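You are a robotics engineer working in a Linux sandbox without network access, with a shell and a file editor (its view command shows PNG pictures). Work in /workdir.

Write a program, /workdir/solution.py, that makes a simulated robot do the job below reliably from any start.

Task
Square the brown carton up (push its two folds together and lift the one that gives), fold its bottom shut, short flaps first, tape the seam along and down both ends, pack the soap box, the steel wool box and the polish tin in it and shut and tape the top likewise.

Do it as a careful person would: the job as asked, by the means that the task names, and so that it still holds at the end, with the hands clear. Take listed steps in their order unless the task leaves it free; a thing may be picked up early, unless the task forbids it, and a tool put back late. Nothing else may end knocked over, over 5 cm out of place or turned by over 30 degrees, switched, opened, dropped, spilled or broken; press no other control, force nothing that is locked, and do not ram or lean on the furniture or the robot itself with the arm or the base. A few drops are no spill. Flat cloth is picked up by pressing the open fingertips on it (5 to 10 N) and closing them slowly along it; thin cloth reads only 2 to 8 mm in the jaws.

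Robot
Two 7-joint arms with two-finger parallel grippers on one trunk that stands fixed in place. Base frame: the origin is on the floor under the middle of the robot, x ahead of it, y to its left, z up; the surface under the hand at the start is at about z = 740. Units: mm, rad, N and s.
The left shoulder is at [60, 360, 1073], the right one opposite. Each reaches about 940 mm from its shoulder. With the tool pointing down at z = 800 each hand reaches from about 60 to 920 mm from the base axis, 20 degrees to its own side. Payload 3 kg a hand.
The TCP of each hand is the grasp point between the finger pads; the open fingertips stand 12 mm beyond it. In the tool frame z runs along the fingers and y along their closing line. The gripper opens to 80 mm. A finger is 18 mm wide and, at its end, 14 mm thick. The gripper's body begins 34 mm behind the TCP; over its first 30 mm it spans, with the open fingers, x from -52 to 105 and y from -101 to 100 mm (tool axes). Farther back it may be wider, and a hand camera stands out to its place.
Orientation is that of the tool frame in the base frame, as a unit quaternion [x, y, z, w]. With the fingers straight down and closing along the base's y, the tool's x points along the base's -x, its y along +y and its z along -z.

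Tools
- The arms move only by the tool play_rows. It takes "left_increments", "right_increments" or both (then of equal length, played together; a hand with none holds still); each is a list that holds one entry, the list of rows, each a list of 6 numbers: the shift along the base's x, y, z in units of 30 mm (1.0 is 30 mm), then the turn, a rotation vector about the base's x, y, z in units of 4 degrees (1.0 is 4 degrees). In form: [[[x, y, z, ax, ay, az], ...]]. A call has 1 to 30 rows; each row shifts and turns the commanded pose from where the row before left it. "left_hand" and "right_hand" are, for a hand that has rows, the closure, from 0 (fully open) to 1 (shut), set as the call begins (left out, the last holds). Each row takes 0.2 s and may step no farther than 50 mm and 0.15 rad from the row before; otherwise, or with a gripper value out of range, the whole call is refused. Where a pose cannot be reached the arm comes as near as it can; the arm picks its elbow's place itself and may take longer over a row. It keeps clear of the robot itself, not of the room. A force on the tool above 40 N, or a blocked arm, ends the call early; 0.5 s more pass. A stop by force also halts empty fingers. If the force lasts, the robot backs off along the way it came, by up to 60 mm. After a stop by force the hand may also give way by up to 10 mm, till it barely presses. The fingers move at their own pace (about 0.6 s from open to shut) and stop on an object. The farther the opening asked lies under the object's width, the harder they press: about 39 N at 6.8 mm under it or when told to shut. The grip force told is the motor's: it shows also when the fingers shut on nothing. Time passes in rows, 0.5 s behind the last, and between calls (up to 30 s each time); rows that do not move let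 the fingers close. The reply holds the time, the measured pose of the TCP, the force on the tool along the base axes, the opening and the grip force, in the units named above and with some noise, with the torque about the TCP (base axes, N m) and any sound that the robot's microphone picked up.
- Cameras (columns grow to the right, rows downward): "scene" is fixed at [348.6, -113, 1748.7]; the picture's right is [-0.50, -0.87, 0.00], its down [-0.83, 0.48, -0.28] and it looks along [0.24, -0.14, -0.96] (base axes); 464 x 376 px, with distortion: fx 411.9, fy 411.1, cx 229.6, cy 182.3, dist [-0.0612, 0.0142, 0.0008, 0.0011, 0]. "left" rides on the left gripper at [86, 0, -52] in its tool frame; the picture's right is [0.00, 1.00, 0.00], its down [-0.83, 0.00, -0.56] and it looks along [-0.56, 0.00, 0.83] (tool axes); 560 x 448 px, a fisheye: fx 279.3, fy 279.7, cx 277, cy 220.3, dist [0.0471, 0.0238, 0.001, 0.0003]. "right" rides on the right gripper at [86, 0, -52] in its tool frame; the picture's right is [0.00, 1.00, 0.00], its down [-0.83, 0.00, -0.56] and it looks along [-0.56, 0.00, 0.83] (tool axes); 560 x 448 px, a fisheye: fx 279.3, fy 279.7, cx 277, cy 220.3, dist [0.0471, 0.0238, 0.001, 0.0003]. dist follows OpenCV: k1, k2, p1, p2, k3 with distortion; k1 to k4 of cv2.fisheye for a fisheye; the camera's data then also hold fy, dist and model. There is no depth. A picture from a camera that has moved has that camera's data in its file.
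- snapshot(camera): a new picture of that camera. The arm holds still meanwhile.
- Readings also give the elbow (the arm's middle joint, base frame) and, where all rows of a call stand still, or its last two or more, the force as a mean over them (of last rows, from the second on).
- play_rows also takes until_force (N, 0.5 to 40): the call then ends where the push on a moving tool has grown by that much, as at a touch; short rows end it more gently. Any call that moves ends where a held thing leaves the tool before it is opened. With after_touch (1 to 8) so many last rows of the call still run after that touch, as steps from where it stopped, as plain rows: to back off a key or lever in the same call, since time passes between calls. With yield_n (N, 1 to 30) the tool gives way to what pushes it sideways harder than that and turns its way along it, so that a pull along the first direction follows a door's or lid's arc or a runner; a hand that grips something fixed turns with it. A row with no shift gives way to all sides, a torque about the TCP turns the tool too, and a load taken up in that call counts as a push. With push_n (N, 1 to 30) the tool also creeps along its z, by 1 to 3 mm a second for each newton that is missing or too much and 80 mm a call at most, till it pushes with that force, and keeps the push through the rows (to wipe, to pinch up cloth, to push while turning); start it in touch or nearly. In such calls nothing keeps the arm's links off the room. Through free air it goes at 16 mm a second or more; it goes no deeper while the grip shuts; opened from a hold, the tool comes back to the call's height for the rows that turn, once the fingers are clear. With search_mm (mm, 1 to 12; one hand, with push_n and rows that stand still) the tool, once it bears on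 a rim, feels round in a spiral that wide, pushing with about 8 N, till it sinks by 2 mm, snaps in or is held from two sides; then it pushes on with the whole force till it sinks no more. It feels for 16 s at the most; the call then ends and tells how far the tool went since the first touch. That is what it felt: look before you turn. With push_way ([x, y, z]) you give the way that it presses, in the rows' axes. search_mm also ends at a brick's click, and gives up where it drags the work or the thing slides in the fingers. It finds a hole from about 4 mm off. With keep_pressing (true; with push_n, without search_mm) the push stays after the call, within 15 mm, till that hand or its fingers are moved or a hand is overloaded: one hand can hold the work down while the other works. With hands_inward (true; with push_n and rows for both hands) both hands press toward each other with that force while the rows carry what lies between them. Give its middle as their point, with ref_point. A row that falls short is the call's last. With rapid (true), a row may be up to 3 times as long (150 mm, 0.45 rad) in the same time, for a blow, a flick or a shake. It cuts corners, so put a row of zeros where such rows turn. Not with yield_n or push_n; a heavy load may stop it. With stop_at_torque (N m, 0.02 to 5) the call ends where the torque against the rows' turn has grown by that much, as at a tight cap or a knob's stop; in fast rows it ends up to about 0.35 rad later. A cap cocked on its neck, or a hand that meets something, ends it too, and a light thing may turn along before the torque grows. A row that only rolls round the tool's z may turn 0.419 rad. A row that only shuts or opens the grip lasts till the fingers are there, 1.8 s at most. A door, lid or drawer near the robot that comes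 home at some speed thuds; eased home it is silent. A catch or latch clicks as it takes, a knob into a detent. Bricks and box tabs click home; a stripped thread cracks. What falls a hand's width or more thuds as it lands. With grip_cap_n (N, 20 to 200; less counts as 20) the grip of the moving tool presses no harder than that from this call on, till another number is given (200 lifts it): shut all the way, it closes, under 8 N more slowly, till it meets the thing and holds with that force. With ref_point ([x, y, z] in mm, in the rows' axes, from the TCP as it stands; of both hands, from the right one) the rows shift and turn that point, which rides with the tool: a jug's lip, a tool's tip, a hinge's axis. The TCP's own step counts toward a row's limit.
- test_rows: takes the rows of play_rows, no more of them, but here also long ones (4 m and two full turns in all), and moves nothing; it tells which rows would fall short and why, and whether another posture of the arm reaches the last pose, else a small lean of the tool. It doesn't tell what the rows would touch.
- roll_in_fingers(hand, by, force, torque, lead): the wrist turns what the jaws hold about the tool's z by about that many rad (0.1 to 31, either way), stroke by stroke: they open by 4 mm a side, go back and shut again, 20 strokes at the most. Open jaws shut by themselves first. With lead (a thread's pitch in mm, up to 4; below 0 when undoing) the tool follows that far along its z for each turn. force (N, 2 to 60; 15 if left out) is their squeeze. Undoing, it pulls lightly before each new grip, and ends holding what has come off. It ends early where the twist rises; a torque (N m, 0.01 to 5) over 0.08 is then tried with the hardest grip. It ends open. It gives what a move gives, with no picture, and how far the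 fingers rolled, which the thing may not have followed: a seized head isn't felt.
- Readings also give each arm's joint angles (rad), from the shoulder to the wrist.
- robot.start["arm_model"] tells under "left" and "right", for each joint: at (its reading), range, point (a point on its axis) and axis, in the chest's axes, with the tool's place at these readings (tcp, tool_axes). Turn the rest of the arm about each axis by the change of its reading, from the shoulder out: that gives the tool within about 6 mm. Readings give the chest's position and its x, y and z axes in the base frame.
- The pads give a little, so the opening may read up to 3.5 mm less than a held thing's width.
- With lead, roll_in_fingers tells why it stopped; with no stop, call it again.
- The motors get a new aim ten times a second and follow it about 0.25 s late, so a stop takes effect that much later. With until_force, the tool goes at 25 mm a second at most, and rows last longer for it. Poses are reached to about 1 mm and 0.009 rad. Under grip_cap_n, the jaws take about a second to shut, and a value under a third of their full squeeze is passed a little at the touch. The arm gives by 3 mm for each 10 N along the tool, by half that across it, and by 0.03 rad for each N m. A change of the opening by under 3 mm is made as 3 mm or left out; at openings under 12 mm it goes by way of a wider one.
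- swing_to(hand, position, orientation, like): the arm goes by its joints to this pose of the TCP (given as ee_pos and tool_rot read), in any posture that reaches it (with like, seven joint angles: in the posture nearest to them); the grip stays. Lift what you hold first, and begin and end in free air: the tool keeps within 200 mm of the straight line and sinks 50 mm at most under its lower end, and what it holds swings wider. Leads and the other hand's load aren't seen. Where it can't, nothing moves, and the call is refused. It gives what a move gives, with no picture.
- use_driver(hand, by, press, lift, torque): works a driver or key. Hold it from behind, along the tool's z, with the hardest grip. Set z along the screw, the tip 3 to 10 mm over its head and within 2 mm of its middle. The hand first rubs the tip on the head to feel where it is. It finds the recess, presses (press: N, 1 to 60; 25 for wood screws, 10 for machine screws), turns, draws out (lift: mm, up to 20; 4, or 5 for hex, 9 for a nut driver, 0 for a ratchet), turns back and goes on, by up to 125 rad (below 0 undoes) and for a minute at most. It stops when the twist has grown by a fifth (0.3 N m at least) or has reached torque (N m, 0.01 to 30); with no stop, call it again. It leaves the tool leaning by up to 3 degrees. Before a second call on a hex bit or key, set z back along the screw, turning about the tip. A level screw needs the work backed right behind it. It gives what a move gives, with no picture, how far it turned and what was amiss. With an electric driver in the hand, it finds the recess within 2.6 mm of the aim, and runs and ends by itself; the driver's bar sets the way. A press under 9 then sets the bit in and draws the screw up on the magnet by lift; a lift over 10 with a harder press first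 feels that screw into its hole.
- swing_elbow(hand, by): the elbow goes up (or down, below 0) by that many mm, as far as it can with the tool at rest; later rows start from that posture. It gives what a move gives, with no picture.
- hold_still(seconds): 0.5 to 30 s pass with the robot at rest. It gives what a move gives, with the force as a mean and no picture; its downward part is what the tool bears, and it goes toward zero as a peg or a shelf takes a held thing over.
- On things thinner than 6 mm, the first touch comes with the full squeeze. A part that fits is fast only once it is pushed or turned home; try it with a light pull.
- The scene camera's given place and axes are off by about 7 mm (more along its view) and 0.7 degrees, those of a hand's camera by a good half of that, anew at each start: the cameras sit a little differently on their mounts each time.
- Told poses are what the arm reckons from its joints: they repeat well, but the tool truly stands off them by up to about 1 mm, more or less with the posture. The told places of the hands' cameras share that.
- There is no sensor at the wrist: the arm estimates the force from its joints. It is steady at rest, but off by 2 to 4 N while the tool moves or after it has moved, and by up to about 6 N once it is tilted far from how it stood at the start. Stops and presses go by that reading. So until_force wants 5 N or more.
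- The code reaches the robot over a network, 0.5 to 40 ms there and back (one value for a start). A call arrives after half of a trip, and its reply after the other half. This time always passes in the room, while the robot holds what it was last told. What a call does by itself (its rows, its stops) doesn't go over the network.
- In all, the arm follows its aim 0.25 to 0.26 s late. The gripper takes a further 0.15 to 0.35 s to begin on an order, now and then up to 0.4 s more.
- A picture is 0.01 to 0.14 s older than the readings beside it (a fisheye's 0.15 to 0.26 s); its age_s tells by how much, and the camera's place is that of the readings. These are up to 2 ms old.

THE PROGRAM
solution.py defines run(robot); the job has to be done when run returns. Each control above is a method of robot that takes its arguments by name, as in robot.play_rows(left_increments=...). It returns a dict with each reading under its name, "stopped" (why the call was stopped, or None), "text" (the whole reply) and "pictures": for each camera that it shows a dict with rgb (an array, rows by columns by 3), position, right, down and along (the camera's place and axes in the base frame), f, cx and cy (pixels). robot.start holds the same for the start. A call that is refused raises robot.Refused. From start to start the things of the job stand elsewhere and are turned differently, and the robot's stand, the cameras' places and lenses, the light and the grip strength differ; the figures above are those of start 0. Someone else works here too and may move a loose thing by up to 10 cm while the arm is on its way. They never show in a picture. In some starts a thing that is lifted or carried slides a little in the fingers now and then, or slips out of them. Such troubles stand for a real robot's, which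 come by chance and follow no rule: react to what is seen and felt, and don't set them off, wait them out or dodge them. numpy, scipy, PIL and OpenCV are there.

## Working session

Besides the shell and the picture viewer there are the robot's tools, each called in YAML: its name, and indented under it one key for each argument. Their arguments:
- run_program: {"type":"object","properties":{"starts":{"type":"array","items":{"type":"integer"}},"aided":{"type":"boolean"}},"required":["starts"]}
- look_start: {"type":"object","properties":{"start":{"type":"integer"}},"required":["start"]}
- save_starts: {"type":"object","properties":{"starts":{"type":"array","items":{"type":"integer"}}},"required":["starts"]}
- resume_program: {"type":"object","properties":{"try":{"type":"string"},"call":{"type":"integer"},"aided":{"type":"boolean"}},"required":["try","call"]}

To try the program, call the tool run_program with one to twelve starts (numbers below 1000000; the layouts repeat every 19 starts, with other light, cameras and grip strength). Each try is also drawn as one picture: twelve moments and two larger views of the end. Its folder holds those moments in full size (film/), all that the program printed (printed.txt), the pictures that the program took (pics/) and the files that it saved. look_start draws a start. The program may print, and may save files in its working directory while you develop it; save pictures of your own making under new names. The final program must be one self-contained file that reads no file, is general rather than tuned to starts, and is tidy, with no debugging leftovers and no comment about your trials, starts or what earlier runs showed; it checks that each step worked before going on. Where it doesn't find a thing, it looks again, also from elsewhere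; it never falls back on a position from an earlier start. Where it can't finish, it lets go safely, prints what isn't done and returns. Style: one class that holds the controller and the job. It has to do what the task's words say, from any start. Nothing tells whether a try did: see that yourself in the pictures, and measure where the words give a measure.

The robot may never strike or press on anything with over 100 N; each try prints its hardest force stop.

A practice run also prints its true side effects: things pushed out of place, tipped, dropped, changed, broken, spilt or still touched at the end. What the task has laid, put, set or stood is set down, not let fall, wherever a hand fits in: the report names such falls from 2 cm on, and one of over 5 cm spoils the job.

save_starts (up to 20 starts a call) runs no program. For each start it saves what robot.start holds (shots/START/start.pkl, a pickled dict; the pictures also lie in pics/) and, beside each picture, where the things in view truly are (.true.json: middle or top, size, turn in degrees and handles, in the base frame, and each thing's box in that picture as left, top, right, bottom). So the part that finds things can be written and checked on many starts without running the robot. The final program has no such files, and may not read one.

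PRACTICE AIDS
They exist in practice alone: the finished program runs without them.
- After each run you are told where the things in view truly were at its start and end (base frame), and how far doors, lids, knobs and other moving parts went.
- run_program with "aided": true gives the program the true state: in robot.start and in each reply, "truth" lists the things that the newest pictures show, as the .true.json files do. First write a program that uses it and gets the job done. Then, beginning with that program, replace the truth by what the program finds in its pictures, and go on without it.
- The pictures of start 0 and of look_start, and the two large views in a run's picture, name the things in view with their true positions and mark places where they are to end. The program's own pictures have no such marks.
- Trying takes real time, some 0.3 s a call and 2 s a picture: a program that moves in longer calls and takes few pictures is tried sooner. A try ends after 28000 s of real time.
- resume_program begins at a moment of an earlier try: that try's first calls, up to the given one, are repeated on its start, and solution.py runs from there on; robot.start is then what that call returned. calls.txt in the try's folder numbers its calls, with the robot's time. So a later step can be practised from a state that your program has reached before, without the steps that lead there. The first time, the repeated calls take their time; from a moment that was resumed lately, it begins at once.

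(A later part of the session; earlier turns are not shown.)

```bash
cd /workdir && sed -n 1,360p dev/d_job.py
```

```text
    @property
    def along(self):
        return heading(self.carton.yaw)

    @property
    def across(self):
        return heading(self.carton.yaw + 90)

    @property
    def rim(self):
        """The height of the creases of the long flaps in work."""
        return LONG_WALL + (BOARD / 2 if self.carton.stance == 'upright' else FLAP)

    def at(self, along, across, up):
        return self.carton.centre + along * self.along + across * self.across + up * Z

    def is_at(self, spot, yaw, tolerance):
        return np.linalg.norm(self.carton.centre - spot) < tolerance and abs(self.carton.yaw - yaw) < tolerance / 3

    # ---------------------------------------------------------------- taking and setting down

    def take(self, hand, name, parts, grasp, width, hover):
        """Hovers till the thing's parts are seen where grasp() expects them, then grips and lifts it."""
        for _ in range(TRIES):
            self.move({hand: shifted(grasp(), 190 * Z)}, {hand: shifted(grasp(), hover)}, grip={hand: 80})
            for part in parts:
                self.find(part, hand)
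            if np.linalg.norm(grasp()[0] + hover - self.aim[hand][0]) < 15:
                break
        else:
            raise Trouble(f'the {name} is not seen from close by')
        self.move({hand: shifted(grasp(), 65 * Z)}, grip={hand: width + 24}, step=30)
        self.move({hand: grasp()}, step=5, guard=10)
        self.clasp(hand, name, width)
        for part in parts:
            del self.places[part]

    def clasp(self, hand, name, width):
        self.grip(hand, 0)
        if not 0.55 * width < self.width(hand) < width + 4:
            raise Trouble(f'the {name} is not in the fingers')
        self.held[hand] = name, self.aim[hand]

    def set_down(self, hand, *stations, slack=20):
        """Lowers what the hand holds through these stations, or till it stands on something, and lets go."""
        with suppress(Trouble):
            self.move(*stations, step=5, guard=12)
        self.grip(hand, self.width(hand) + slack)
        del self.held[hand]
        self.move(self.by(**{hand: 40 * Z}), step=14, rest=0)

    def put_back(self, hand):
        """Sets what the hand holds down where it came from."""
        name, grasp = self.held[hand]
        low, high = self.gun_way(self.gun_home) if name == 'tape gun' else ([grasp], [shifted(grasp, up * Z) for up in (50, 220)])
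        nearest = np.argmin([np.linalg.norm(position - self.aim[hand][0]) for position, _ in high])
        self.move(*[{hand: pose} for pose in high[nearest::-1]], step=25, twist=6)
        self.set_down(hand, *[{hand: pose} for pose in low[::-1]], slack=26)
        self.move(self.by(**{hand: 130 * Z - 30 * X}))
        if name == 'tape gun':
            position, rot = self.gun_home
            for part, offset in zip(GUN_PARTS, (0, GUN_HANDLE * [1, 1, 0])):
                self.places[part] = position + rot @ DOWN.T @ (offset - GUN_GRIP), 0

    def pick(self, name, lean=0):
        """Lifts a good with the left hand, whose fingers lean by `lean` toward the camera's side."""
        length, width, height = GOODS[name]

        def grasp():
            centre, yaw = self.places[name]
            easy = 140 + wrap(bearing(self.aim['left'][1][:, 0]) - 140) / 10
            side = heading(140 if length == width else easy + wrap(yaw - easy, 180))
            off_middle = 10 if lean and length > width else 0
            return placed(centre + (height - 15) * Z + off_middle * side, tool(side * sin(lean) - Z * cos(lean), side))

        if name not in self.places:
            self.find_fallen(name)
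        self.take('left', name, [name], grasp, width, 80 * Z)
        if self.width('left') < (width + height) / 2:
            self.lay_flat(height, width)
            raise Trouble(f'the {name} stood on its side')
        self.move(self.by(left=80 * Z), step=25, rest=0)

    def lay_flat(self, width, height):
        """Grips the good between the fingers by its very top and tilts it till it sinks onto its broad side."""
        position, rot = self.aim['left']
        side = unit(rot[:, 0] * [1, 1, 0])
        foot = np.r_[position[:2], TABLE] + np.cross(side, Z) * width / 2
        top = np.r_[position[:2], TABLE + height - 8] - foot
        upright, *tilting = [{'left': placed(foot + tilt @ top, tilt @ tool(-Z, side))} for tilt in (turn(side, 9 * k) for k in range(6))]
        self.grip('left', width + 12)
        self.move(upright, step=10)
        self.grip('left', 0)
        self.set_down('left', *tilting, slack=46)

    def put_aside(self, name):
        self.pick(name)
        down = placed(self.aside[name] + (GOODS[name][2] - 14) * Z, DOWN)
        self.move({'left': shifted(down, 80 * Z)}, {'left': shifted(down, 50 * Z)})
        self.set_down('left', {'left': down})
        self.move(self.by(left=90 * Z))
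        self.places[name] = self.aside[name], 0.0
        self.find(name, 'left')

    def in_the_way(self):
        """The goods that are not yet aside, the leftmost first, so that none is carried over another."""
        place = {name: self.places[name][0] if name in self.places else 1000 * Y for name in GOODS}
        return sorted((name for name in GOODS if np.linalg.norm(place[name] - self.aside[name]) > 30), key=lambda name: -place[name][1])

    def clear_table(self):
        for name in self.in_the_way():
            self.attempt(self.put_aside, name)
        if self.in_the_way():
            raise Trouble('a good is still in the way')

    # ---------------------------------------------------------------- setting the carton up

    def slide_flat(self):
        """Presses on the flat carton with both hands and slides it to where there is room."""
        def press(up):
            return {'left': placed(self.at(-135, 0, 8 + up), tool(-Z, -self.along)),
                    'right': placed(self.at(115, 0, 12.5 + up), tool(-Z, self.along))}

        self.stand_by(350, aside=230, inward=10, ahead=-60)
        self.find('flat carton', 'right')
        centre, yaw = self.places['flat carton']
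        self.carton = Carton(centre, wrap(yaw + 90, 180) - 90, 'lying', FLAT, OPEN)
        self.move(press(130), press(45), grip={'left': 70, 'right': 70})
        self.move(press(6), step=5, guard=10)
        self.move(press(-3), step=2)
        self.carton = self.carton._replace(centre=self.flat_spot, yaw=-90.0)
        self.move(press(-3), step=12, twist=2)
        self.move(press(50), step=15, rest=0)
        self.stand_by(280)
        self.locate()
        if not self.is_at(self.flat_spot, -90, 20):
            raise Trouble('the flat carton did not slide along')
        self.calibrate()
        self.stand_by(280)

    def at_folds(self, angle, gap=0.0, up=0.0):
        """Both hands' fingertips against the folds of the lying carton, its short walls raised by `angle`."""
        angles, *columns = zip((12, -6, 0, 6, 0), (20, -6, 0, 4, 0), (30, -1, 0, 3, 0), (50, -1, 0, 3, 0), (60, 0, 0, 3, 1),
                               (90, 7.5, 30, 3, 1), (101, 16, 30, 3, 2), (112, 38, 30, 1, 3), (120, 38, 30, 0, 0.5))
        back, lean, push, down = (np.interp(angle, angles, column) for column in columns)
        middle = self.at(-HALF_W * sin(self.carton.skew), 0, up)
        left = middle - (HALF_L + back + gap) * self.along + (18 * sin(lean) + 2.2) * Z
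        right = middle + (HALF_L + 2 * HALF_W * cos(angle) - push + gap) * self.along + (4 + 2 * HALF_W * sin(angle) - down) * Z
        return {'left': placed(left, tool(self.along * sin(lean) - Z * cos(lean), -self.along), -9 * X),
                'right': placed(right, tool(-self.along * sin(15) - Z * cos(15), self.along), -9 * X)}

    def square_up(self):
        """Pushes the folds together, lifts the one that gives and bends the walls on, so that they keep square."""
        def right(*angles, gap=0.0, up=0.0):
            return [{'right': self.at_folds(angle, gap, up)['right']} for angle in angles]

        first = max(2, 90 - self.carton.skew)
        self.move(self.at_folds(first, 60, 190), self.at_folds(first, 16, 40), grip={'left': 45, 'right': 45})
        self.move(self.at_folds(first, 16, 4), step=5, guard=10)
        self.move(self.at_folds(first, 16), *[self.at_folds(first + more) for more in (0, 3, 6, 10)], step=2.5)
        self.move(*[self.at_folds(angle) for angle in range(20, 91, 10) if angle > first + 10], step=8)
        self.move(self.at_folds(101), self.at_folds(112), step=6)
        self.move(self.by(left=90 * Z - 120 * self.along), step=25, rest=0)
        self.move(*right(120, 128, 135), step=6)
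        self.wait(12)
        self.move(*right(125, 115, 105, 95, gap=2, up=5), *right(90, gap=13, up=11), step=8, rest=0)
        self.move(self.by(left=120 * Z, right=50 * Z + 20 * self.along), step=30, rest=0)
        self.stand_by(330)
        self.locate(centre=self.at(-HALF_W * sin(self.carton.skew), 0, 0), skew=0.0)
        if abs(self.carton.skew) > 7:
            raise Trouble('the carton is not square')

    def quarter_turn(self, inward, half, heights, hold, start):
        """Squeezes the carton between the two walls `half` from its middle and rolls its top away from the robot.

        The left hand pushes along `inward`. The middle is at `heights` before and after, the fingers touch
        at `hold` (away, up) from it, and the hands begin turned by `start`. It ends on the work spot.
        """
        middle, shift = self.at(0, 0, heights[0]), self.spot - self.carton.centre
        way = turn(inward, start) @ -Z

        def squeeze(gap, part=0.0, up=0.0):
            station, rolled = {}, turn(inward, -90 * part)
            moved = self.at(0, 0, heights[0] * cos(90 * part) + heights[1] * sin(90 * part) + up) + shift * part
            for hand, side in HANDS.items():
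                touch = middle + hold[0] * np.cross(Z, inward) + hold[1] * Z - side * inward * (half + gap)
                p, rot = placed(touch, tool(side * inward * cos(24) + way * sin(24), -way), 9 * X)
                station[hand] = moved + rolled @ (p - middle), rolled @ rot
            return station

        self.move(squeeze(55, up=170), squeeze(12), grip={'left': 64, 'right': 64}, step=25, rest=0)
        self.move(squeeze(-3.5), step=4)
        self.move(*[squeeze(-3.5, part, 12) for part in np.linspace(0, 1, 16)], step=14, rest=0)
        self.move(squeeze(-3.5, 1, 1), step=4)
        self.move(squeeze(12, 1, 1), step=5, rest=0)
        self.move(squeeze(60, 1, 160), rest=0)
        self.stand_by(370)

    def stand_bottom_up(self):
        self.quarter_turn(self.along, HALF_L + BOARD, (HALF_W + BOARD, HALF_TUBE), (0, 8), 35)
        self.locate(centre=self.spot, yaw=self.carton.yaw + 180, stance='bottom up')

    def bring_to_spot(self, offset=0):
        """Pinches the left long flap and carries the open carton, just over the table, to the work spot."""
        def pinch(out, up=0.0):
            way = Z * cos(self.carton.flaps[2]) - self.across * sin(self.carton.flaps[2])
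            return {'left': (self.at(0, HALF_W + BOARD / 2, self.rim + up) + (FLAP - 18 + out) * way, tool(-way, self.along))}

        for _ in range(2):
            if self.is_at(self.spot + offset, HANDY_YAW, 15) or self.carton.flaps[2] > 60:
                return
            lift = 14 if self.carton.flaps[2] > -20 else 2
            self.move({**pinch(45, 20), 'right': self.lookout('right', 370, 310)}, pinch(45), grip={'left': 40})
            self.move(pinch(0), step=5, guard=10)
            self.grip('left', 0)
            self.move(pinch(0, lift), step=7, rest=0)
            self.carton = self.carton._replace(centre=self.spot + offset, yaw=HANDY_YAW)
            self.move(pinch(0, lift), step=15, twist=5)
            self.move(pinch(0), step=5)
            self.grip('left', 40)
            self.move(pinch(70), step=25, rest=0)
            self.stand_by(self.rim + 193)
            self.locate()

    def turn_upright(self):
        end = HALF_L + BOARD
        if self.carton.stance == 'bottom up':
            self.quarter_turn(-self.across, HALF_W + BOARD, (HALF_TUBE, end), (0, 0), 45)
            self.locate(centre=self.spot, stance='on end')
            self.spot = self.spot - 14 * X  # behind the low carton the hands need more room
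        self.quarter_turn(-self.across, HALF_W + BOARD, (end, (LONG_WALL + BOARD) / 2), (-12, 0), 62)
        self.locate(centre=self.spot, stance='upright', flaps=OPEN)

    # ---------------------------------------------------------------- the flaps

    def fold_short_flaps(self):
        """Bends both short flaps far into the carton and holds them, so that they spring back about level."""
        opening, lean, deepest = dict.fromkeys(HANDS, 80), dict.fromkeys(HANDS, 14), 147
        if self.carton.stance == 'upright':
            opening['left'], lean['left'] = 54, 0  # so the hand takes less room behind the low carton
            deepest = 134  # the goods are in the way

        def press(angle, gap=0.0, up=0.0):
            station = {}
            radius = np.interp(angle, [0, 90], [58, 40])
            for hand, side in HANDS.items():
                inward, tilt = -side * self.along, np.interp(angle, [0, 40], [0, lean[hand]])
                rot = tool(inward * sin(tilt) - Z * cos(tilt), np.cross(inward, Z))
                spread = inward * cos(tilt) + Z * sin(tilt)
                way, outer = inward * sin(angle) + Z * cos(angle), Z * sin(angle) - inward * cos(angle)
                finger = max(0, -14 * spread @ outer, 20 - 0.35 * (angle + tilt))
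                crease = self.at(side * (HALF_L + BOARD / 2), 0, self.rim - BOARD + up)
                station[hand] = placed(crease + radius * way + (BOARD / 2 + gap + finger) * outer - opening[hand] / 2 * spread, rot)
            return station

        self.bring_to_spot()
        first = min(*self.carton.flaps[:2], 40)
        self.move(press(first, 6, 40), grip=opening, step=35)
        self.move(press(first, 6), step=5, guard=10)
        self.move(*[press(angle) for angle in np.linspace(first, deepest, 22)])
        self.wait(12)
        self.move(*[press(angle) for angle in np.linspace(deepest, 60, 9)], press(35, 5, 45), rest=0)
        self.stand_by(self.rim + 193)
        self.locate(flaps=(SET * deepest, SET * deepest, *self.carton.flaps[2:]))
        if min(self.carton.flaps[:2]) < SET * deepest - 5.5:
            raise Trouble('a short flap sprang back up')

    def on_long_flaps(self, angle, radius, gap, face, steep):
        """Both hands' fingertips on the long flaps' outer (face = 1) or inner (face = -1) sides."""
        station = {}
        for hand, side in HANDS.items():
            inward = -side * self.across
            rot = tool(inward * cos(steep) - Z * sin(steep), -inward)
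            normal = face * (Z * sin(angle) - inward * cos(angle))
            touch = self.at(0, side * (HALF_W + BOARD / 2), self.rim) + radius * (inward * sin(angle) + Z * cos(angle))
            station[hand] = placed(touch + normal * (BOARD / 2 + gap + 9 * abs(rot[:, 0] @ normal)), rot)
        return station

    def spread_long_flaps(self):
        """Bends the long flaps outward, out of the way of the hand that packs."""
        def press(angle, radius=58, gap=0):
            return self.on_long_flaps(angle, radius, gap, -1, 60)

        self.bring_to_spot()
        self.move(press(0, 130, 5), press(0, 95, 18), grip={'left': 60, 'right': 60})
        self.move(press(0, gap=18), step=5, guard=10)
        self.move(*[press(angle, 58 + angle / 8) for angle in np.linspace(0, -75, 13)], step=10)
        self.wait(5)
        self.move(press(-50, 55), press(-25, 60), press(-15, 130), step=25, rest=0)
        self.stand_by(self.rim + 193)
        self.locate(flaps=(0, 0, -41, -41))
        if max(self.carton.flaps[2:]) > -32:
            raise Trouble('a long flap sprang back up')

    def holding(self, along, across, skew, steep, press):
        """The open left hand pressing on the shut flaps, its fingers' line `skew` off the seam."""
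        inward = heading(self.carton.yaw - 90 + skew)
        rot = tool(inward * cos(steep) - Z * sin(steep), -inward)
        return {'left': placed(self.at(along, across, self.rim + BOARD / 2 - press), rot, 9 * X)}

    def fold_long_flaps(self):
        """Folds both long flaps down and leaves the left hand holding them both."""
        def press(angles, gap=-1.0):
            return {hand: self.on_long_flaps(angle, np.interp(angle, [-50, 0, 90], [66, 60, 40]), gap, 1,
                                             np.interp(angle, [0, 90], [55, 48]))[hand] for hand, angle in angles.items()}

        def fold(angles, goal):
            return [press({hand: angle + (goal - angle) * part for hand, angle in angles.items()}) for part in np.linspace(0, 1, 17)]

        def reach_and_fold(hands, goal):
            angles = {hand: min(angle, 60) - 3 for hand, angle in zip(HANDS, self.carton.flaps[2:]) if hand in hands}
            self.move(*[{hand: shifted(pose, HANDS[hand] * out * self.across + up * Z) for hand, pose in press(angles, 12).items()}
                        for out, up in ((20, 90), (20, 0), (0, 0))], step=25, rest=0)
            self.move(*fold(angles, goal), rest=0)

        self.bring_to_spot()
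        if self.carton.stance == 'upright' and min(self.carton.flaps[2:]) < 20:
            # The short flaps still stand up a little and would jam the long ones: the right hand holds them down.
            level = placed(self.at(0, -40, self.rim - 2), tool(-Z, -self.across))
            self.move({'right': shifted(level, 110 * Z)}, {'right': shifted(level, 35 * Z)}, step=30)
            self.move({'right': level}, step=5, guard=10)
            reach_and_fold(['left'], 40)
            self.move(self.by(right=120 * Z), step=25, rest=0)
            reach_and_fold(['right'], 40)
            self.move(*fold(dict.fromkeys(HANDS, 40), 80), rest=0)
        else:
            reach_and_fold(HANDS, 80)
        self.move(press({'left': 90}, -5), press({'right': 90}, -5), step=3)  # in turn, or their edges would butt
        self.wait(3)
        if max(self.pose(hand)[0][2] - self.aim[hand][0][2] for hand in HANDS) > 8:
            raise Trouble('a long flap did not go down')
        self.move(self.by(left=50 * Z + 10 * self.across), self.holding(-48, 6, 26, 60, -50), step=20, rest=0)
        self.move(self.holding(-48, 0, 26, 60, -8), step=8, rest=0)
        self.move(self.holding(-48, 0, 26, 60, 6), step=3)
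        self.move(self.by(right=20 * Z), self.by(right=90 * Z - 80 * self.across), step=15, rest=0)

    # ---------------------------------------------------------------- taping

    def handle_in_fingers(self):
        return self.coloured(self.look('right')[0]['tint'], RED)

    def gun_at(self, along, up, slope, across=0):
        """The hand's pose that has the gun's roller there, `up` from the shut flaps, and its handle at `slope`."""
        return placed(self.at(along, across, self.rim + BOARD / 2 + up),
                      tool(self.across, Z * sin(slope) - self.along * cos(slope)), ROLLER_IN_HAND - TIP * Z)

    def gun_way(self, grasp):
        """The poses that tip the nose-heavy gun on its nose, and those that carry it low over the table to the carton."""
        position, rot = grasp
        nose = position + rot @ DOWN.T @ (GUN_NOSE - GUN_GRIP)
        tipping = [(nose + tipped @ (position - nose), tipped @ rot) for tipped in (turn(rot[:, 1], 7.5 * k) for k in range(5))]
        (x, y, z), rot = shifted(tipping[-1], 40 * Z)
        lane, beside, nose_down = self.edge + 160, self.spot[1] - 300, turn(self.across, 30)
        return tipping, [*[(np.array([*point, z]), rot) for point in ((x, y), (lane, y), (lane, beside))],
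                         (np.array([lane, beside, z]), nose_down @ tool(-Z, -self.along)),
                         (self.at(lane - self.spot[0] - 40, -150, z - TABLE), nose_down @ tool(self.across, -self.along)),
                         self.gun_at(*GUN_READY)]

    def drag_gun(self, roll, shift):
        """Presses on the gun's roll, with the hand turned away from the wall or the carton, and draws it along.
```

```bash
cd /workdir && sed -n 360,700p dev/d_job.py; cat dev/z_final.py
```

```text
        """Presses on the gun's roll, with the hand turned away from the wall or the carton, and draws it along.

        Where there is room it presses behind the roll's middle, which also hooks a roll that stands on edge.
        """
        along, across, _ = (roll - self.carton.centre) @ turn(Z, self.carton.yaw)
        if shift[1] > 0:
            rot, behind = turn(X, -25) @ DOWN, 0
        elif abs(along) - HALF_L < -across - HALF_W:
            rot, behind = tool(self.across * sin(32) - Z * cos(32), -self.across), np.clip(-across - HALF_W - 50, 0, 50)
        else:
            rot, behind = tool(-Z, along * self.along), 50
        on_roll = placed(roll + 10 * unit(shift) + behind * Y - 8 * Z, rot)
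        self.move({'right': self.lookout('right', 370, 310, 60, 100)}, {'right': shifted(on_roll, 210 * Z)},
                  {'right': shifted(on_roll, 100 * Z)}, grip={'right': 0})
        with suppress(Trouble):
            self.move({'right': on_roll}, step=3, guard=7)
        self.move(self.by(right=-2.5 * Z))
        self.move(self.by(right=shift * Y), self.by(right=shift), step=8)

    def tip_gun(self, roll, way):
        """Strokes across the top of the roll, as it is if the gun stands on edge, so that the gun lies down."""
        side = unit(np.cross(way, Z))
        top = placed(np.r_[roll[:2], TABLE + 90], tool(np.cross(way, side) - Z, -np.sign(way[0]) * way))
        self.move(*[{'right': shifted(top, up * Z - 62 * side)} for up in (220, 100)], grip={'right': 0})
        self.move(*[{'right': shifted(top, up * Z + over * side)} for over, up in ((-62, 0), (-42, 0), (45, 28))], step=5, guard=10)

    def lay_gun(self, tail, way, turn_over=False, height=27):
        """Lifts the gun by its tail, in a grip so light that it hangs, and lays it down with its nose ahead."""
        side = np.sign(way @ heading(30))
        lean = np.interp(tail[0], [260, 340], [20, 0])  # near the trunk the hand can't point straight down
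        grasp = np.r_[(tail + 20 * way)[:2], TABLE + height], turn(Y, lean) @ tool(-Z, -side * way)
        yaw = 180 * ((side > 0) == turn_over)
        nose = np.array([max(self.edge + 340, 675), self.spot[1] - 340, TABLE + 30])
        arc = [(nose + [-330 * sin(angle), 0, 290 * cos(angle)], turn(Y, np.interp(angle, [40, 70], [-30, 10])) @ turn(Z, yaw) @ DOWN)
               for angle in range(15, 91, 5)]
        self.move({'right': shifted(grasp, 200 * Z)}, {'right': shifted(grasp, 65 * Z)}, grip={'right': HANDLE_ON_EDGE + 28})
        self.move({'right': grasp}, step=5, guard=10)
        self.clasp('right', 'gun handle', HANDLE_ON_EDGE)
        self.grip('right', self.width('right') - 5.5)
        self.move(self.by(right=(357 - height) * Z + 170 * way * [1, 1, 0]), step=20, rest=0)
        for rot in self.aim['right'][1], turn(Z, yaw / 2) @ DOWN, turn(Z, yaw) @ DOWN:
            self.move({'right': (arc[0][0] + [-30, 0, 50], rot)}, step=20)
            self.swing('right', self.aim['right'])
        self.move(*[{'right': pose} for pose in (shifted(arc[0], 40 * Z), *arc)], step=10)
        self.set_down('right', {})

    def recover_gun(self):
        """Gets a gun that fell to lie as it should: clear of the carton, its nose ahead and its red core up."""
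        lying = False
        for _ in range(TRIES):
            self.grip('right', 80)
            pictures = []
            for ahead, aside, lean in ((150, 350, 0), (150, 40, 0), (150, 180, 0), (-50, 180, 20), (-50, 350, 20)):
                self.swing('right', (self.spot + [ahead, -aside, 370], turn(Y, lean) @ DOWN))
                pictures += self.look('right')
            carton, match = self.measure(pictures[2:], self.carton._replace(flaps=SHUT))
            if match > FAIR_MATCH:  # the gun may have pushed it
                self.carton = carton._replace(flaps=self.carton.flaps)
            tail, way = self.sight_gun(pictures)
            middle, roll = tail + 120 * way, tail + TAIL_TO_ROLL * way
            core = self.sight('tape roll', pictures, (*roll[:2], TABLE), (150, 150))
            core = core and np.linalg.norm((core[0] - roll)[:2]) < 55 and core
            close = max((middle - [self.carton.centre, self.spot]) @ self.across) > -200
            if close and tail[2] > TABLE + self.rim + 10 and np.linalg.norm(tail - self.aim['left'][0]) > 150:
                self.lay_gun(tail, way, height=max((tail + 20 * way)[2] - TABLE - 6, self.rim + 16))
            elif close or min(tail[1], middle[1]) < self.rightmost:
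                self.drag_gun(roll, [self.edge + 170, self.spot[1] - 310, middle[2]] - middle)
            elif core and -100 < bearing(way) < 60:
                self.places.update({'tape roll': core, 'gun handle': (np.r_[(tail + 65 * way)[:2], TABLE], 0)})
                return
            elif core or lying and abs(way[2]) < 0.4:
                self.lay_gun(tail, way, turn_over=not core)
            else:
                self.tip_gun(roll, way)
                lying = True
            self.move(self.by(right=220 * Z))
        raise Trouble('the tape gun does not lie right')

    def lift_gun(self):
        """Takes the gun and brings it beside the carton. Returns how its handle showed in the fingers at first."""
        def grasp():
            roll, handle = (self.places[part][0] for part in GUN_PARTS)
            lie = turn(Z, bearing(handle - roll) - bearing(GUN_HANDLE))
            if (roll + lie @ GUN_GRIP)[1] < self.rightmost - 5:
                del self.places['tape roll']
                raise Trouble('the tape gun lies too near the wall')
            return roll + lie @ GUN_GRIP, lie @ DOWN

        if not all(part in self.places for part in GUN_PARTS):
            self.recover_gun()
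        self.take('right', 'tape gun', GUN_PARTS, grasp, HANDLE, 170 * Z - 30 * X)
        self.gun_home = self.gun_home or self.aim['right']
        handle = self.handle_in_fingers()
        tipping, (lifted, *carrying) = self.gun_way(self.aim['right'])
        self.move(*[{'right': pose} for pose in (*tipping, lifted)], step=8, rest=0)
        self.move(*[{'right': pose} for pose in carrying[:-2]], step=22, twist=6, rest=0)
        return handle

    def take_gun(self):
        handle = self.lift_gun()
        self.move({'right': self.gun_way(self.gun_home)[1][-2]}, step=22, twist=6, rest=0)
        self.roll(GUN_READY, step=22, twist=6)
        if (handle ^ self.handle_in_fingers()).sum() > 0.21 * handle.sum():
            raise Trouble('the tape gun slid in the fingers')

    def stow_gun(self):
        if 'right' not in self.held and 'tape roll' not in self.places:
            self.stand_by(370, ['left'], aside=380)
            self.lift_gun()
        if 'right' in self.held:
            self.put_back('right')
            self.find('tape roll', 'right')

    def roll(self, *points, step=6, twist=4.5, **options):
        """Leads the gun's roller through points (along, up, slope). Returns by how much (along, up) it ends off its aim."""
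        self.move(*[{'right': self.gun_at(*point)} for point in points], step=step, twist=twist, **options)
        if abs(self.width('right') - HANDLE) > 3:
            raise Trouble('the tape gun twisted in the fingers')
        reached, aimed = (p + rot @ ROLLER_IN_HAND for p, rot in (self.pose('right'), self.aim['right']))
        return np.array([self.along, Z]) @ (reached - aimed)

    def feel(self, along, up, slope, push):
        """Pushes the roller into a face by the vector `push` and returns the point at which it just touches."""
        aim, free = np.array([along, up]) + push, self.roll()
        for _ in range(5):
            given = self.roll((*aim, slope), step=2.5, rest=3) - free
            if -given @ unit(push) > 0.5 * np.linalg.norm(push) or self.width('right') > HANDLE + 0.8:  # the arm or the grip gives
                return aim + given
            aim += 0.5 * np.array(push)
        raise Trouble('the roller did not meet the carton')

    def tape(self):
        """Rolls the tape up the far wall, along the seam and down the near wall, and cuts it there."""
        end, self.heard = HALF_L + BOARD + ROLLER, ''
        self.move(self.holding(-48, 0, 26, 60, 6), step=3, rest=0)
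        self.roll((95, 45, 76), (end + 10, 30, 76), step=25)
        self.roll((end + 10, -20, 76), (end + 5, -47, 76), step=5, guard=10)
        self.carton = self.carton._replace(centre=self.at(self.feel(end, -47, 76, (-7.0, 0))[0] + 1 - end, 0, 0))
        for lever in (0, 2, 4):  # a weak grip gives way, so the hand levers on till the tape is heard to take
            self.roll((end - 9 - 3 * lever, -47, 77 + 1.5 * lever), rest=3)
            if 'rip' in self.heard:
                break
        self.roll(*[(end - 10 - 3 * lever, up, slope + lever) for up, slope in ((-30, 74), (-12, 68))], step=4, rest=0)
        self.roll((end - 5, -2, 68), (end - 1, 6, 70), (end - 9, 17, 74), (98, 19, 76), step=4, rest=0)
        top = self.feel(98, ROLLER - 1, 76, (0, -3.0))[1]
        self.roll((97, top - 2.5, 76), (60, top - 2.7, 72), step=5)
        self.move(self.by(left=16 * Z), self.holding(0, 54, 0, 46, -10), step=12, rest=0)
        self.move(self.holding(0, 54, 0, 46, 7), step=3)
        self.roll((-30, top - 3.3, 58), (-104, top - 4.7, 43), step=10)
        self.roll((-108, top + 5, 45), (-end - 3, top + 5, 50), (-end - 12, 2, 50), (-end - 10, -21, 42), rest=0)
        near = self.feel(-end, -23, 30, (3.5, 0))[0]
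        self.roll((near + 4, -27, 30), (near + 4.5, -47, 30), step=4, rest=2)
        for slope in (50, 53, 56, 59):
            self.roll((near + 4, -47, slope))
            if 'snap' in self.heard:
                break
        self.roll((-end - 25, -40, slope), step=10, rest=0)
        self.roll((-end - 25, 50, 70), step=25, rest=0)
        self.move(self.by(left=20 * Z), step=10, rest=0)
        self.move({**self.by(left=110 * Z + 110 * self.across), 'right': self.gun_at(*GUN_READY)}, step=25, rest=0)

    def tape_contrast(self, picture, along, up):
        """How much the tape's track differs there from the board on both its sides; 0 if it is hidden."""
        bands = np.array([[self.at(along, middle + across, self.rim + BOARD / 2 + up) for across in range(-8, 9)]
                          for middle in (0, -42, 42)])
        track, *sides = np.median(self.tint_at(picture, bands), 1)
        return np.linalg.norm(sides - track, axis=1).min() * self.visible(picture, bands, self.boards(self.carton._replace(skew=0))).all()

    def inspect_tape(self):
        """Looks at the seam and at both ends: the tape must show all along its way."""
        pictures = self.look()
        for side in (1, -1):
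            inward = -self.across * cos(35) - side * self.along * sin(35)
            view = placed(self.at(210 * side, 115, self.rim + 115), tool(inward * cos(80) - Z * sin(80), -inward), (86, 0, -64))
            self.move({'left': view, 'right': self.lookout('right', 330, 310)})
            pictures += self.look('left')
        for side, (along, up) in itertools.product((1, -1), ((114, -34), (114, -22), (114, -10), *((k, 1) for k in range(5, 110, 19)))):
            if max(self.tape_contrast(picture, side * along, up) for picture in pictures) < 0.04:
                raise Trouble('the tape has a gap')

    def seal(self):
        self.fold_long_flaps()
        self.attempt(self.take_gun, hands=['right'])
        try:
            self.tape()
        except Trouble:
            self.back_off(['right'])  # the left hand still holds the carton against the tape's pull
            raise
        with suppress(Trouble):  # the seam holds even if the gun doesn't get back
            self.attempt(self.stow_gun, hands=['right'])
        self.stand_by(self.rim + 193)
        self.locate(flaps=SHUT)
        self.inspect_tape()
        self.stand_by(self.rim + 193)

    # ---------------------------------------------------------------- packing

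    def inside(self, up, end=0):
        """The left hand in the carton. Tilted, its fingers reach toward the far (1) or near (-1) end."""
        tilt = np.interp(end, [-1, 0, 1], [-18, 0, 11])
        rot = turn(self.across, -tilt) @ tool(self.across * sin(LEAN) - Z * cos(LEAN), self.across)
        return {'left': placed(self.at(1.33 * tilt, 21, BOARD + up), rot)}

    def look_inside(self, name):
        """How far along the carton a good lies in it, or None."""
        length, width, height = GOODS[name]
        self.move({**self.inside(225), 'right': self.lookout('right', 300, 330)}, step=30)
        cells = lattice(np.arange(-HALF_L, HALF_L), np.arange(-HALF_W, HALF_W), height + 2 * BOARD)
        picture, = self.look('left')
        covered = cells[self.coloured(self.tint_at(picture, self.carton.centre + cells @ turn(Z, self.carton.yaw).T), LOOKS[name][0])]
        if len(covered) > length * width / 5:
            return np.median(covered[:, 0])
        found = name == 'polish tin' and self.sight_rim(picture, self.at(0, 0, 2 * BOARD), (100, 100))
        return (found[0] - self.carton.centre) @ self.along if found else None

    def fetch(self, name):
        """Brings a good over the carton's middle. For one that fell right beside it, the carton makes room."""
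        if name not in self.places:
            self.find_fallen(name)
        if HALF_W < (self.places[name][0] - self.carton.centre) @ self.across < 235:
            self.bring_to_spot(-110 * Y)
            self.put_aside(name)
            self.stand_by(self.rim + 193)
            self.bring_to_spot()
        self.pick(name, LEAN)
        self.move({'left': shifted(self.inside(215)['left'], 185 * self.across)}, self.inside(215), self.inside(130))

    def pack(self, name, end):
        """Sets a good on the carton's floor: in the middle (end = 0), or slid to an end by opening the fingers."""
        def on_floor(toward, up=0):
            return self.inside(height - 12 + up + np.interp(toward, [-1, 0, 1], [7, 0, 4.5]), toward)

        _, width, height = GOODS[name]
        self.bring_to_spot()
        along = self.look_inside(name)
        if along is None:
            self.fetch(name)
        elif along * end < 12 * abs(end) or name not in self.packed and abs(along) < 40:
            self.packed.add(name)
            toward = np.interp(along, [-24, 0, 15], [-1, 0, 1])
            self.move(self.inside(130), grip={'left': width + 13})
            self.move(on_floor(toward, 25), on_floor(toward), step=5, guard=15)
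            self.clasp('left', name, width)
        if 'left' in self.held:
            self.move(on_floor(end, 20), step=5, guard=15)
            self.set_down('left', on_floor(end), slack=18 if end else 9)
            self.packed.add(name)
        if end:
            self.move(self.inside(65), self.inside(57, -end), grip={'left': 0}, step=10, twist=5)
            self.move(self.inside(height - 2, -end), step=5, guard=15, rest=0)
            self.move(self.inside(22, end / 2), step=6, twist=4)
            self.grip('left', 35)
            self.grip('left', 76)
            self.move(self.inside(32), grip={'left': 55}, step=4)
        self.move(self.inside(225), step=30, rest=0)
        self.stand_by(self.rim + 193)
        self.locate()
        along = self.look_inside(name)
        self.stand_by(self.rim + 193)
        if along is None or along * end < 68 * abs(end):
            raise Trouble(f'the {name} is not in its place in the carton')

    # ---------------------------------------------------------------- the job

    def back_off(self, hands):
        """Brings these hands clear; what they hold goes back to where they took it."""
        with suppress(Trouble):
            self.wait(1)
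        for hand in hands:
            if hand in self.held and self.width(hand) < 15:
                del self.held[hand]
        with suppress(Trouble):
            self.move(rest=5, grip={hand: self.width(hand) + 20 for hand in hands if hand not in self.held})
        with suppress(Trouble):
            self.move(self.by(**{hand: 25 * Z - 10 * self.aim[hand][1][:, 2] for hand in hands}), step=8, rest=0)
        for hand in hands:
            with suppress(self.robot.Refused):
                self.robot.swing_elbow(hand=hand, by=200)
        with suppress(Trouble):
            self.move(self.by(**{hand: max(0, TABLE + 330 - self.aim[hand][0][2]) * Z for hand in hands}), step=20)
        aside = 140 if self.carton and len(hands) > 1 else 310
        for hand in hands:
            with suppress(Trouble):
                if hand in self.held:
                    self.move(self.by(**{hand: 120 * Z}), step=20)
                    self.put_back(hand)
                else:
                    self.swing(hand, self.lookout(hand, 370, aside))
        with suppress(Trouble):
            self.stand_by(370, [hand for hand in hands if hand not in self.held], aside=aside)

    def attempt(self, step, *arguments, hands=HANDS):
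        """Does a step. After a trouble it brings the hands clear, looks at the carton and tries again."""
        for tried in range(1, TRIES + 1):
            try:
                return step(*arguments)
            except Trouble:
                self.back_off(hands)
                if tried == TRIES or self.knocks >= TRIES:
                    raise
                if self.carton and hands is HANDS:
                    with suppress(Trouble):
                        self.locate()

    def steps(self):
        return [('looking over the table', self.survey),
                ('moving the goods out of the way', self.clear_table),
                ('sliding the carton to a free place', self.slide_flat),
                ('squaring the carton up', self.square_up),
                ('standing it bottom up', self.stand_bottom_up),
                ('folding the short bottom flaps', self.fold_short_flaps),
                ('shutting and taping the bottom', self.seal),
                ('putting the tape gun down', self.stow_gun),
                ('turning the carton upright', self.turn_upright),
                ('opening its top wide', self.spread_long_flaps),
                *[(f'packing the {name}', self.pack, name, end) for name, end in zip(GOODS, (-1, 1, 0))],
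                ('folding the short top flaps', self.fold_short_flaps),
                ('shutting and taping the top', self.seal),
                ('putting the tape gun back', self.stow_gun)]

    def run(self):
        steps = self.steps()
        for done, (_, *step) in enumerate(steps):
            try:
                self.attempt(*step)
            except Trouble as trouble:
                print(f'Stopped: {trouble}. Not done:', ', '.join(title for title, *_ in steps[done:]) + '.')
                return
        print('The carton is packed and taped.')


def run(robot):
    Packer(robot).run()
```

```bash
cd /workdir && cmp solution.py old/solution_081.py && wc solution.py && tail -5 solution.py && (python3 -m pyflakes solution.py 2>&1 | head); grep -n "truth\|open(\|pickle\|imwrite\|print(" solution.py
```

```text
 1313  8582 71869 solution.py
        print('The carton is packed and taped.')


def run(robot):
    Packer(robot).run()
python3.13: No module named pyflakes
1307:                print(f'Stopped: {trouble}. Not done:', ', '.join(title for title, *_ in steps[done:]) + '.')
1309:        print('The carton is packed and taped.')
```

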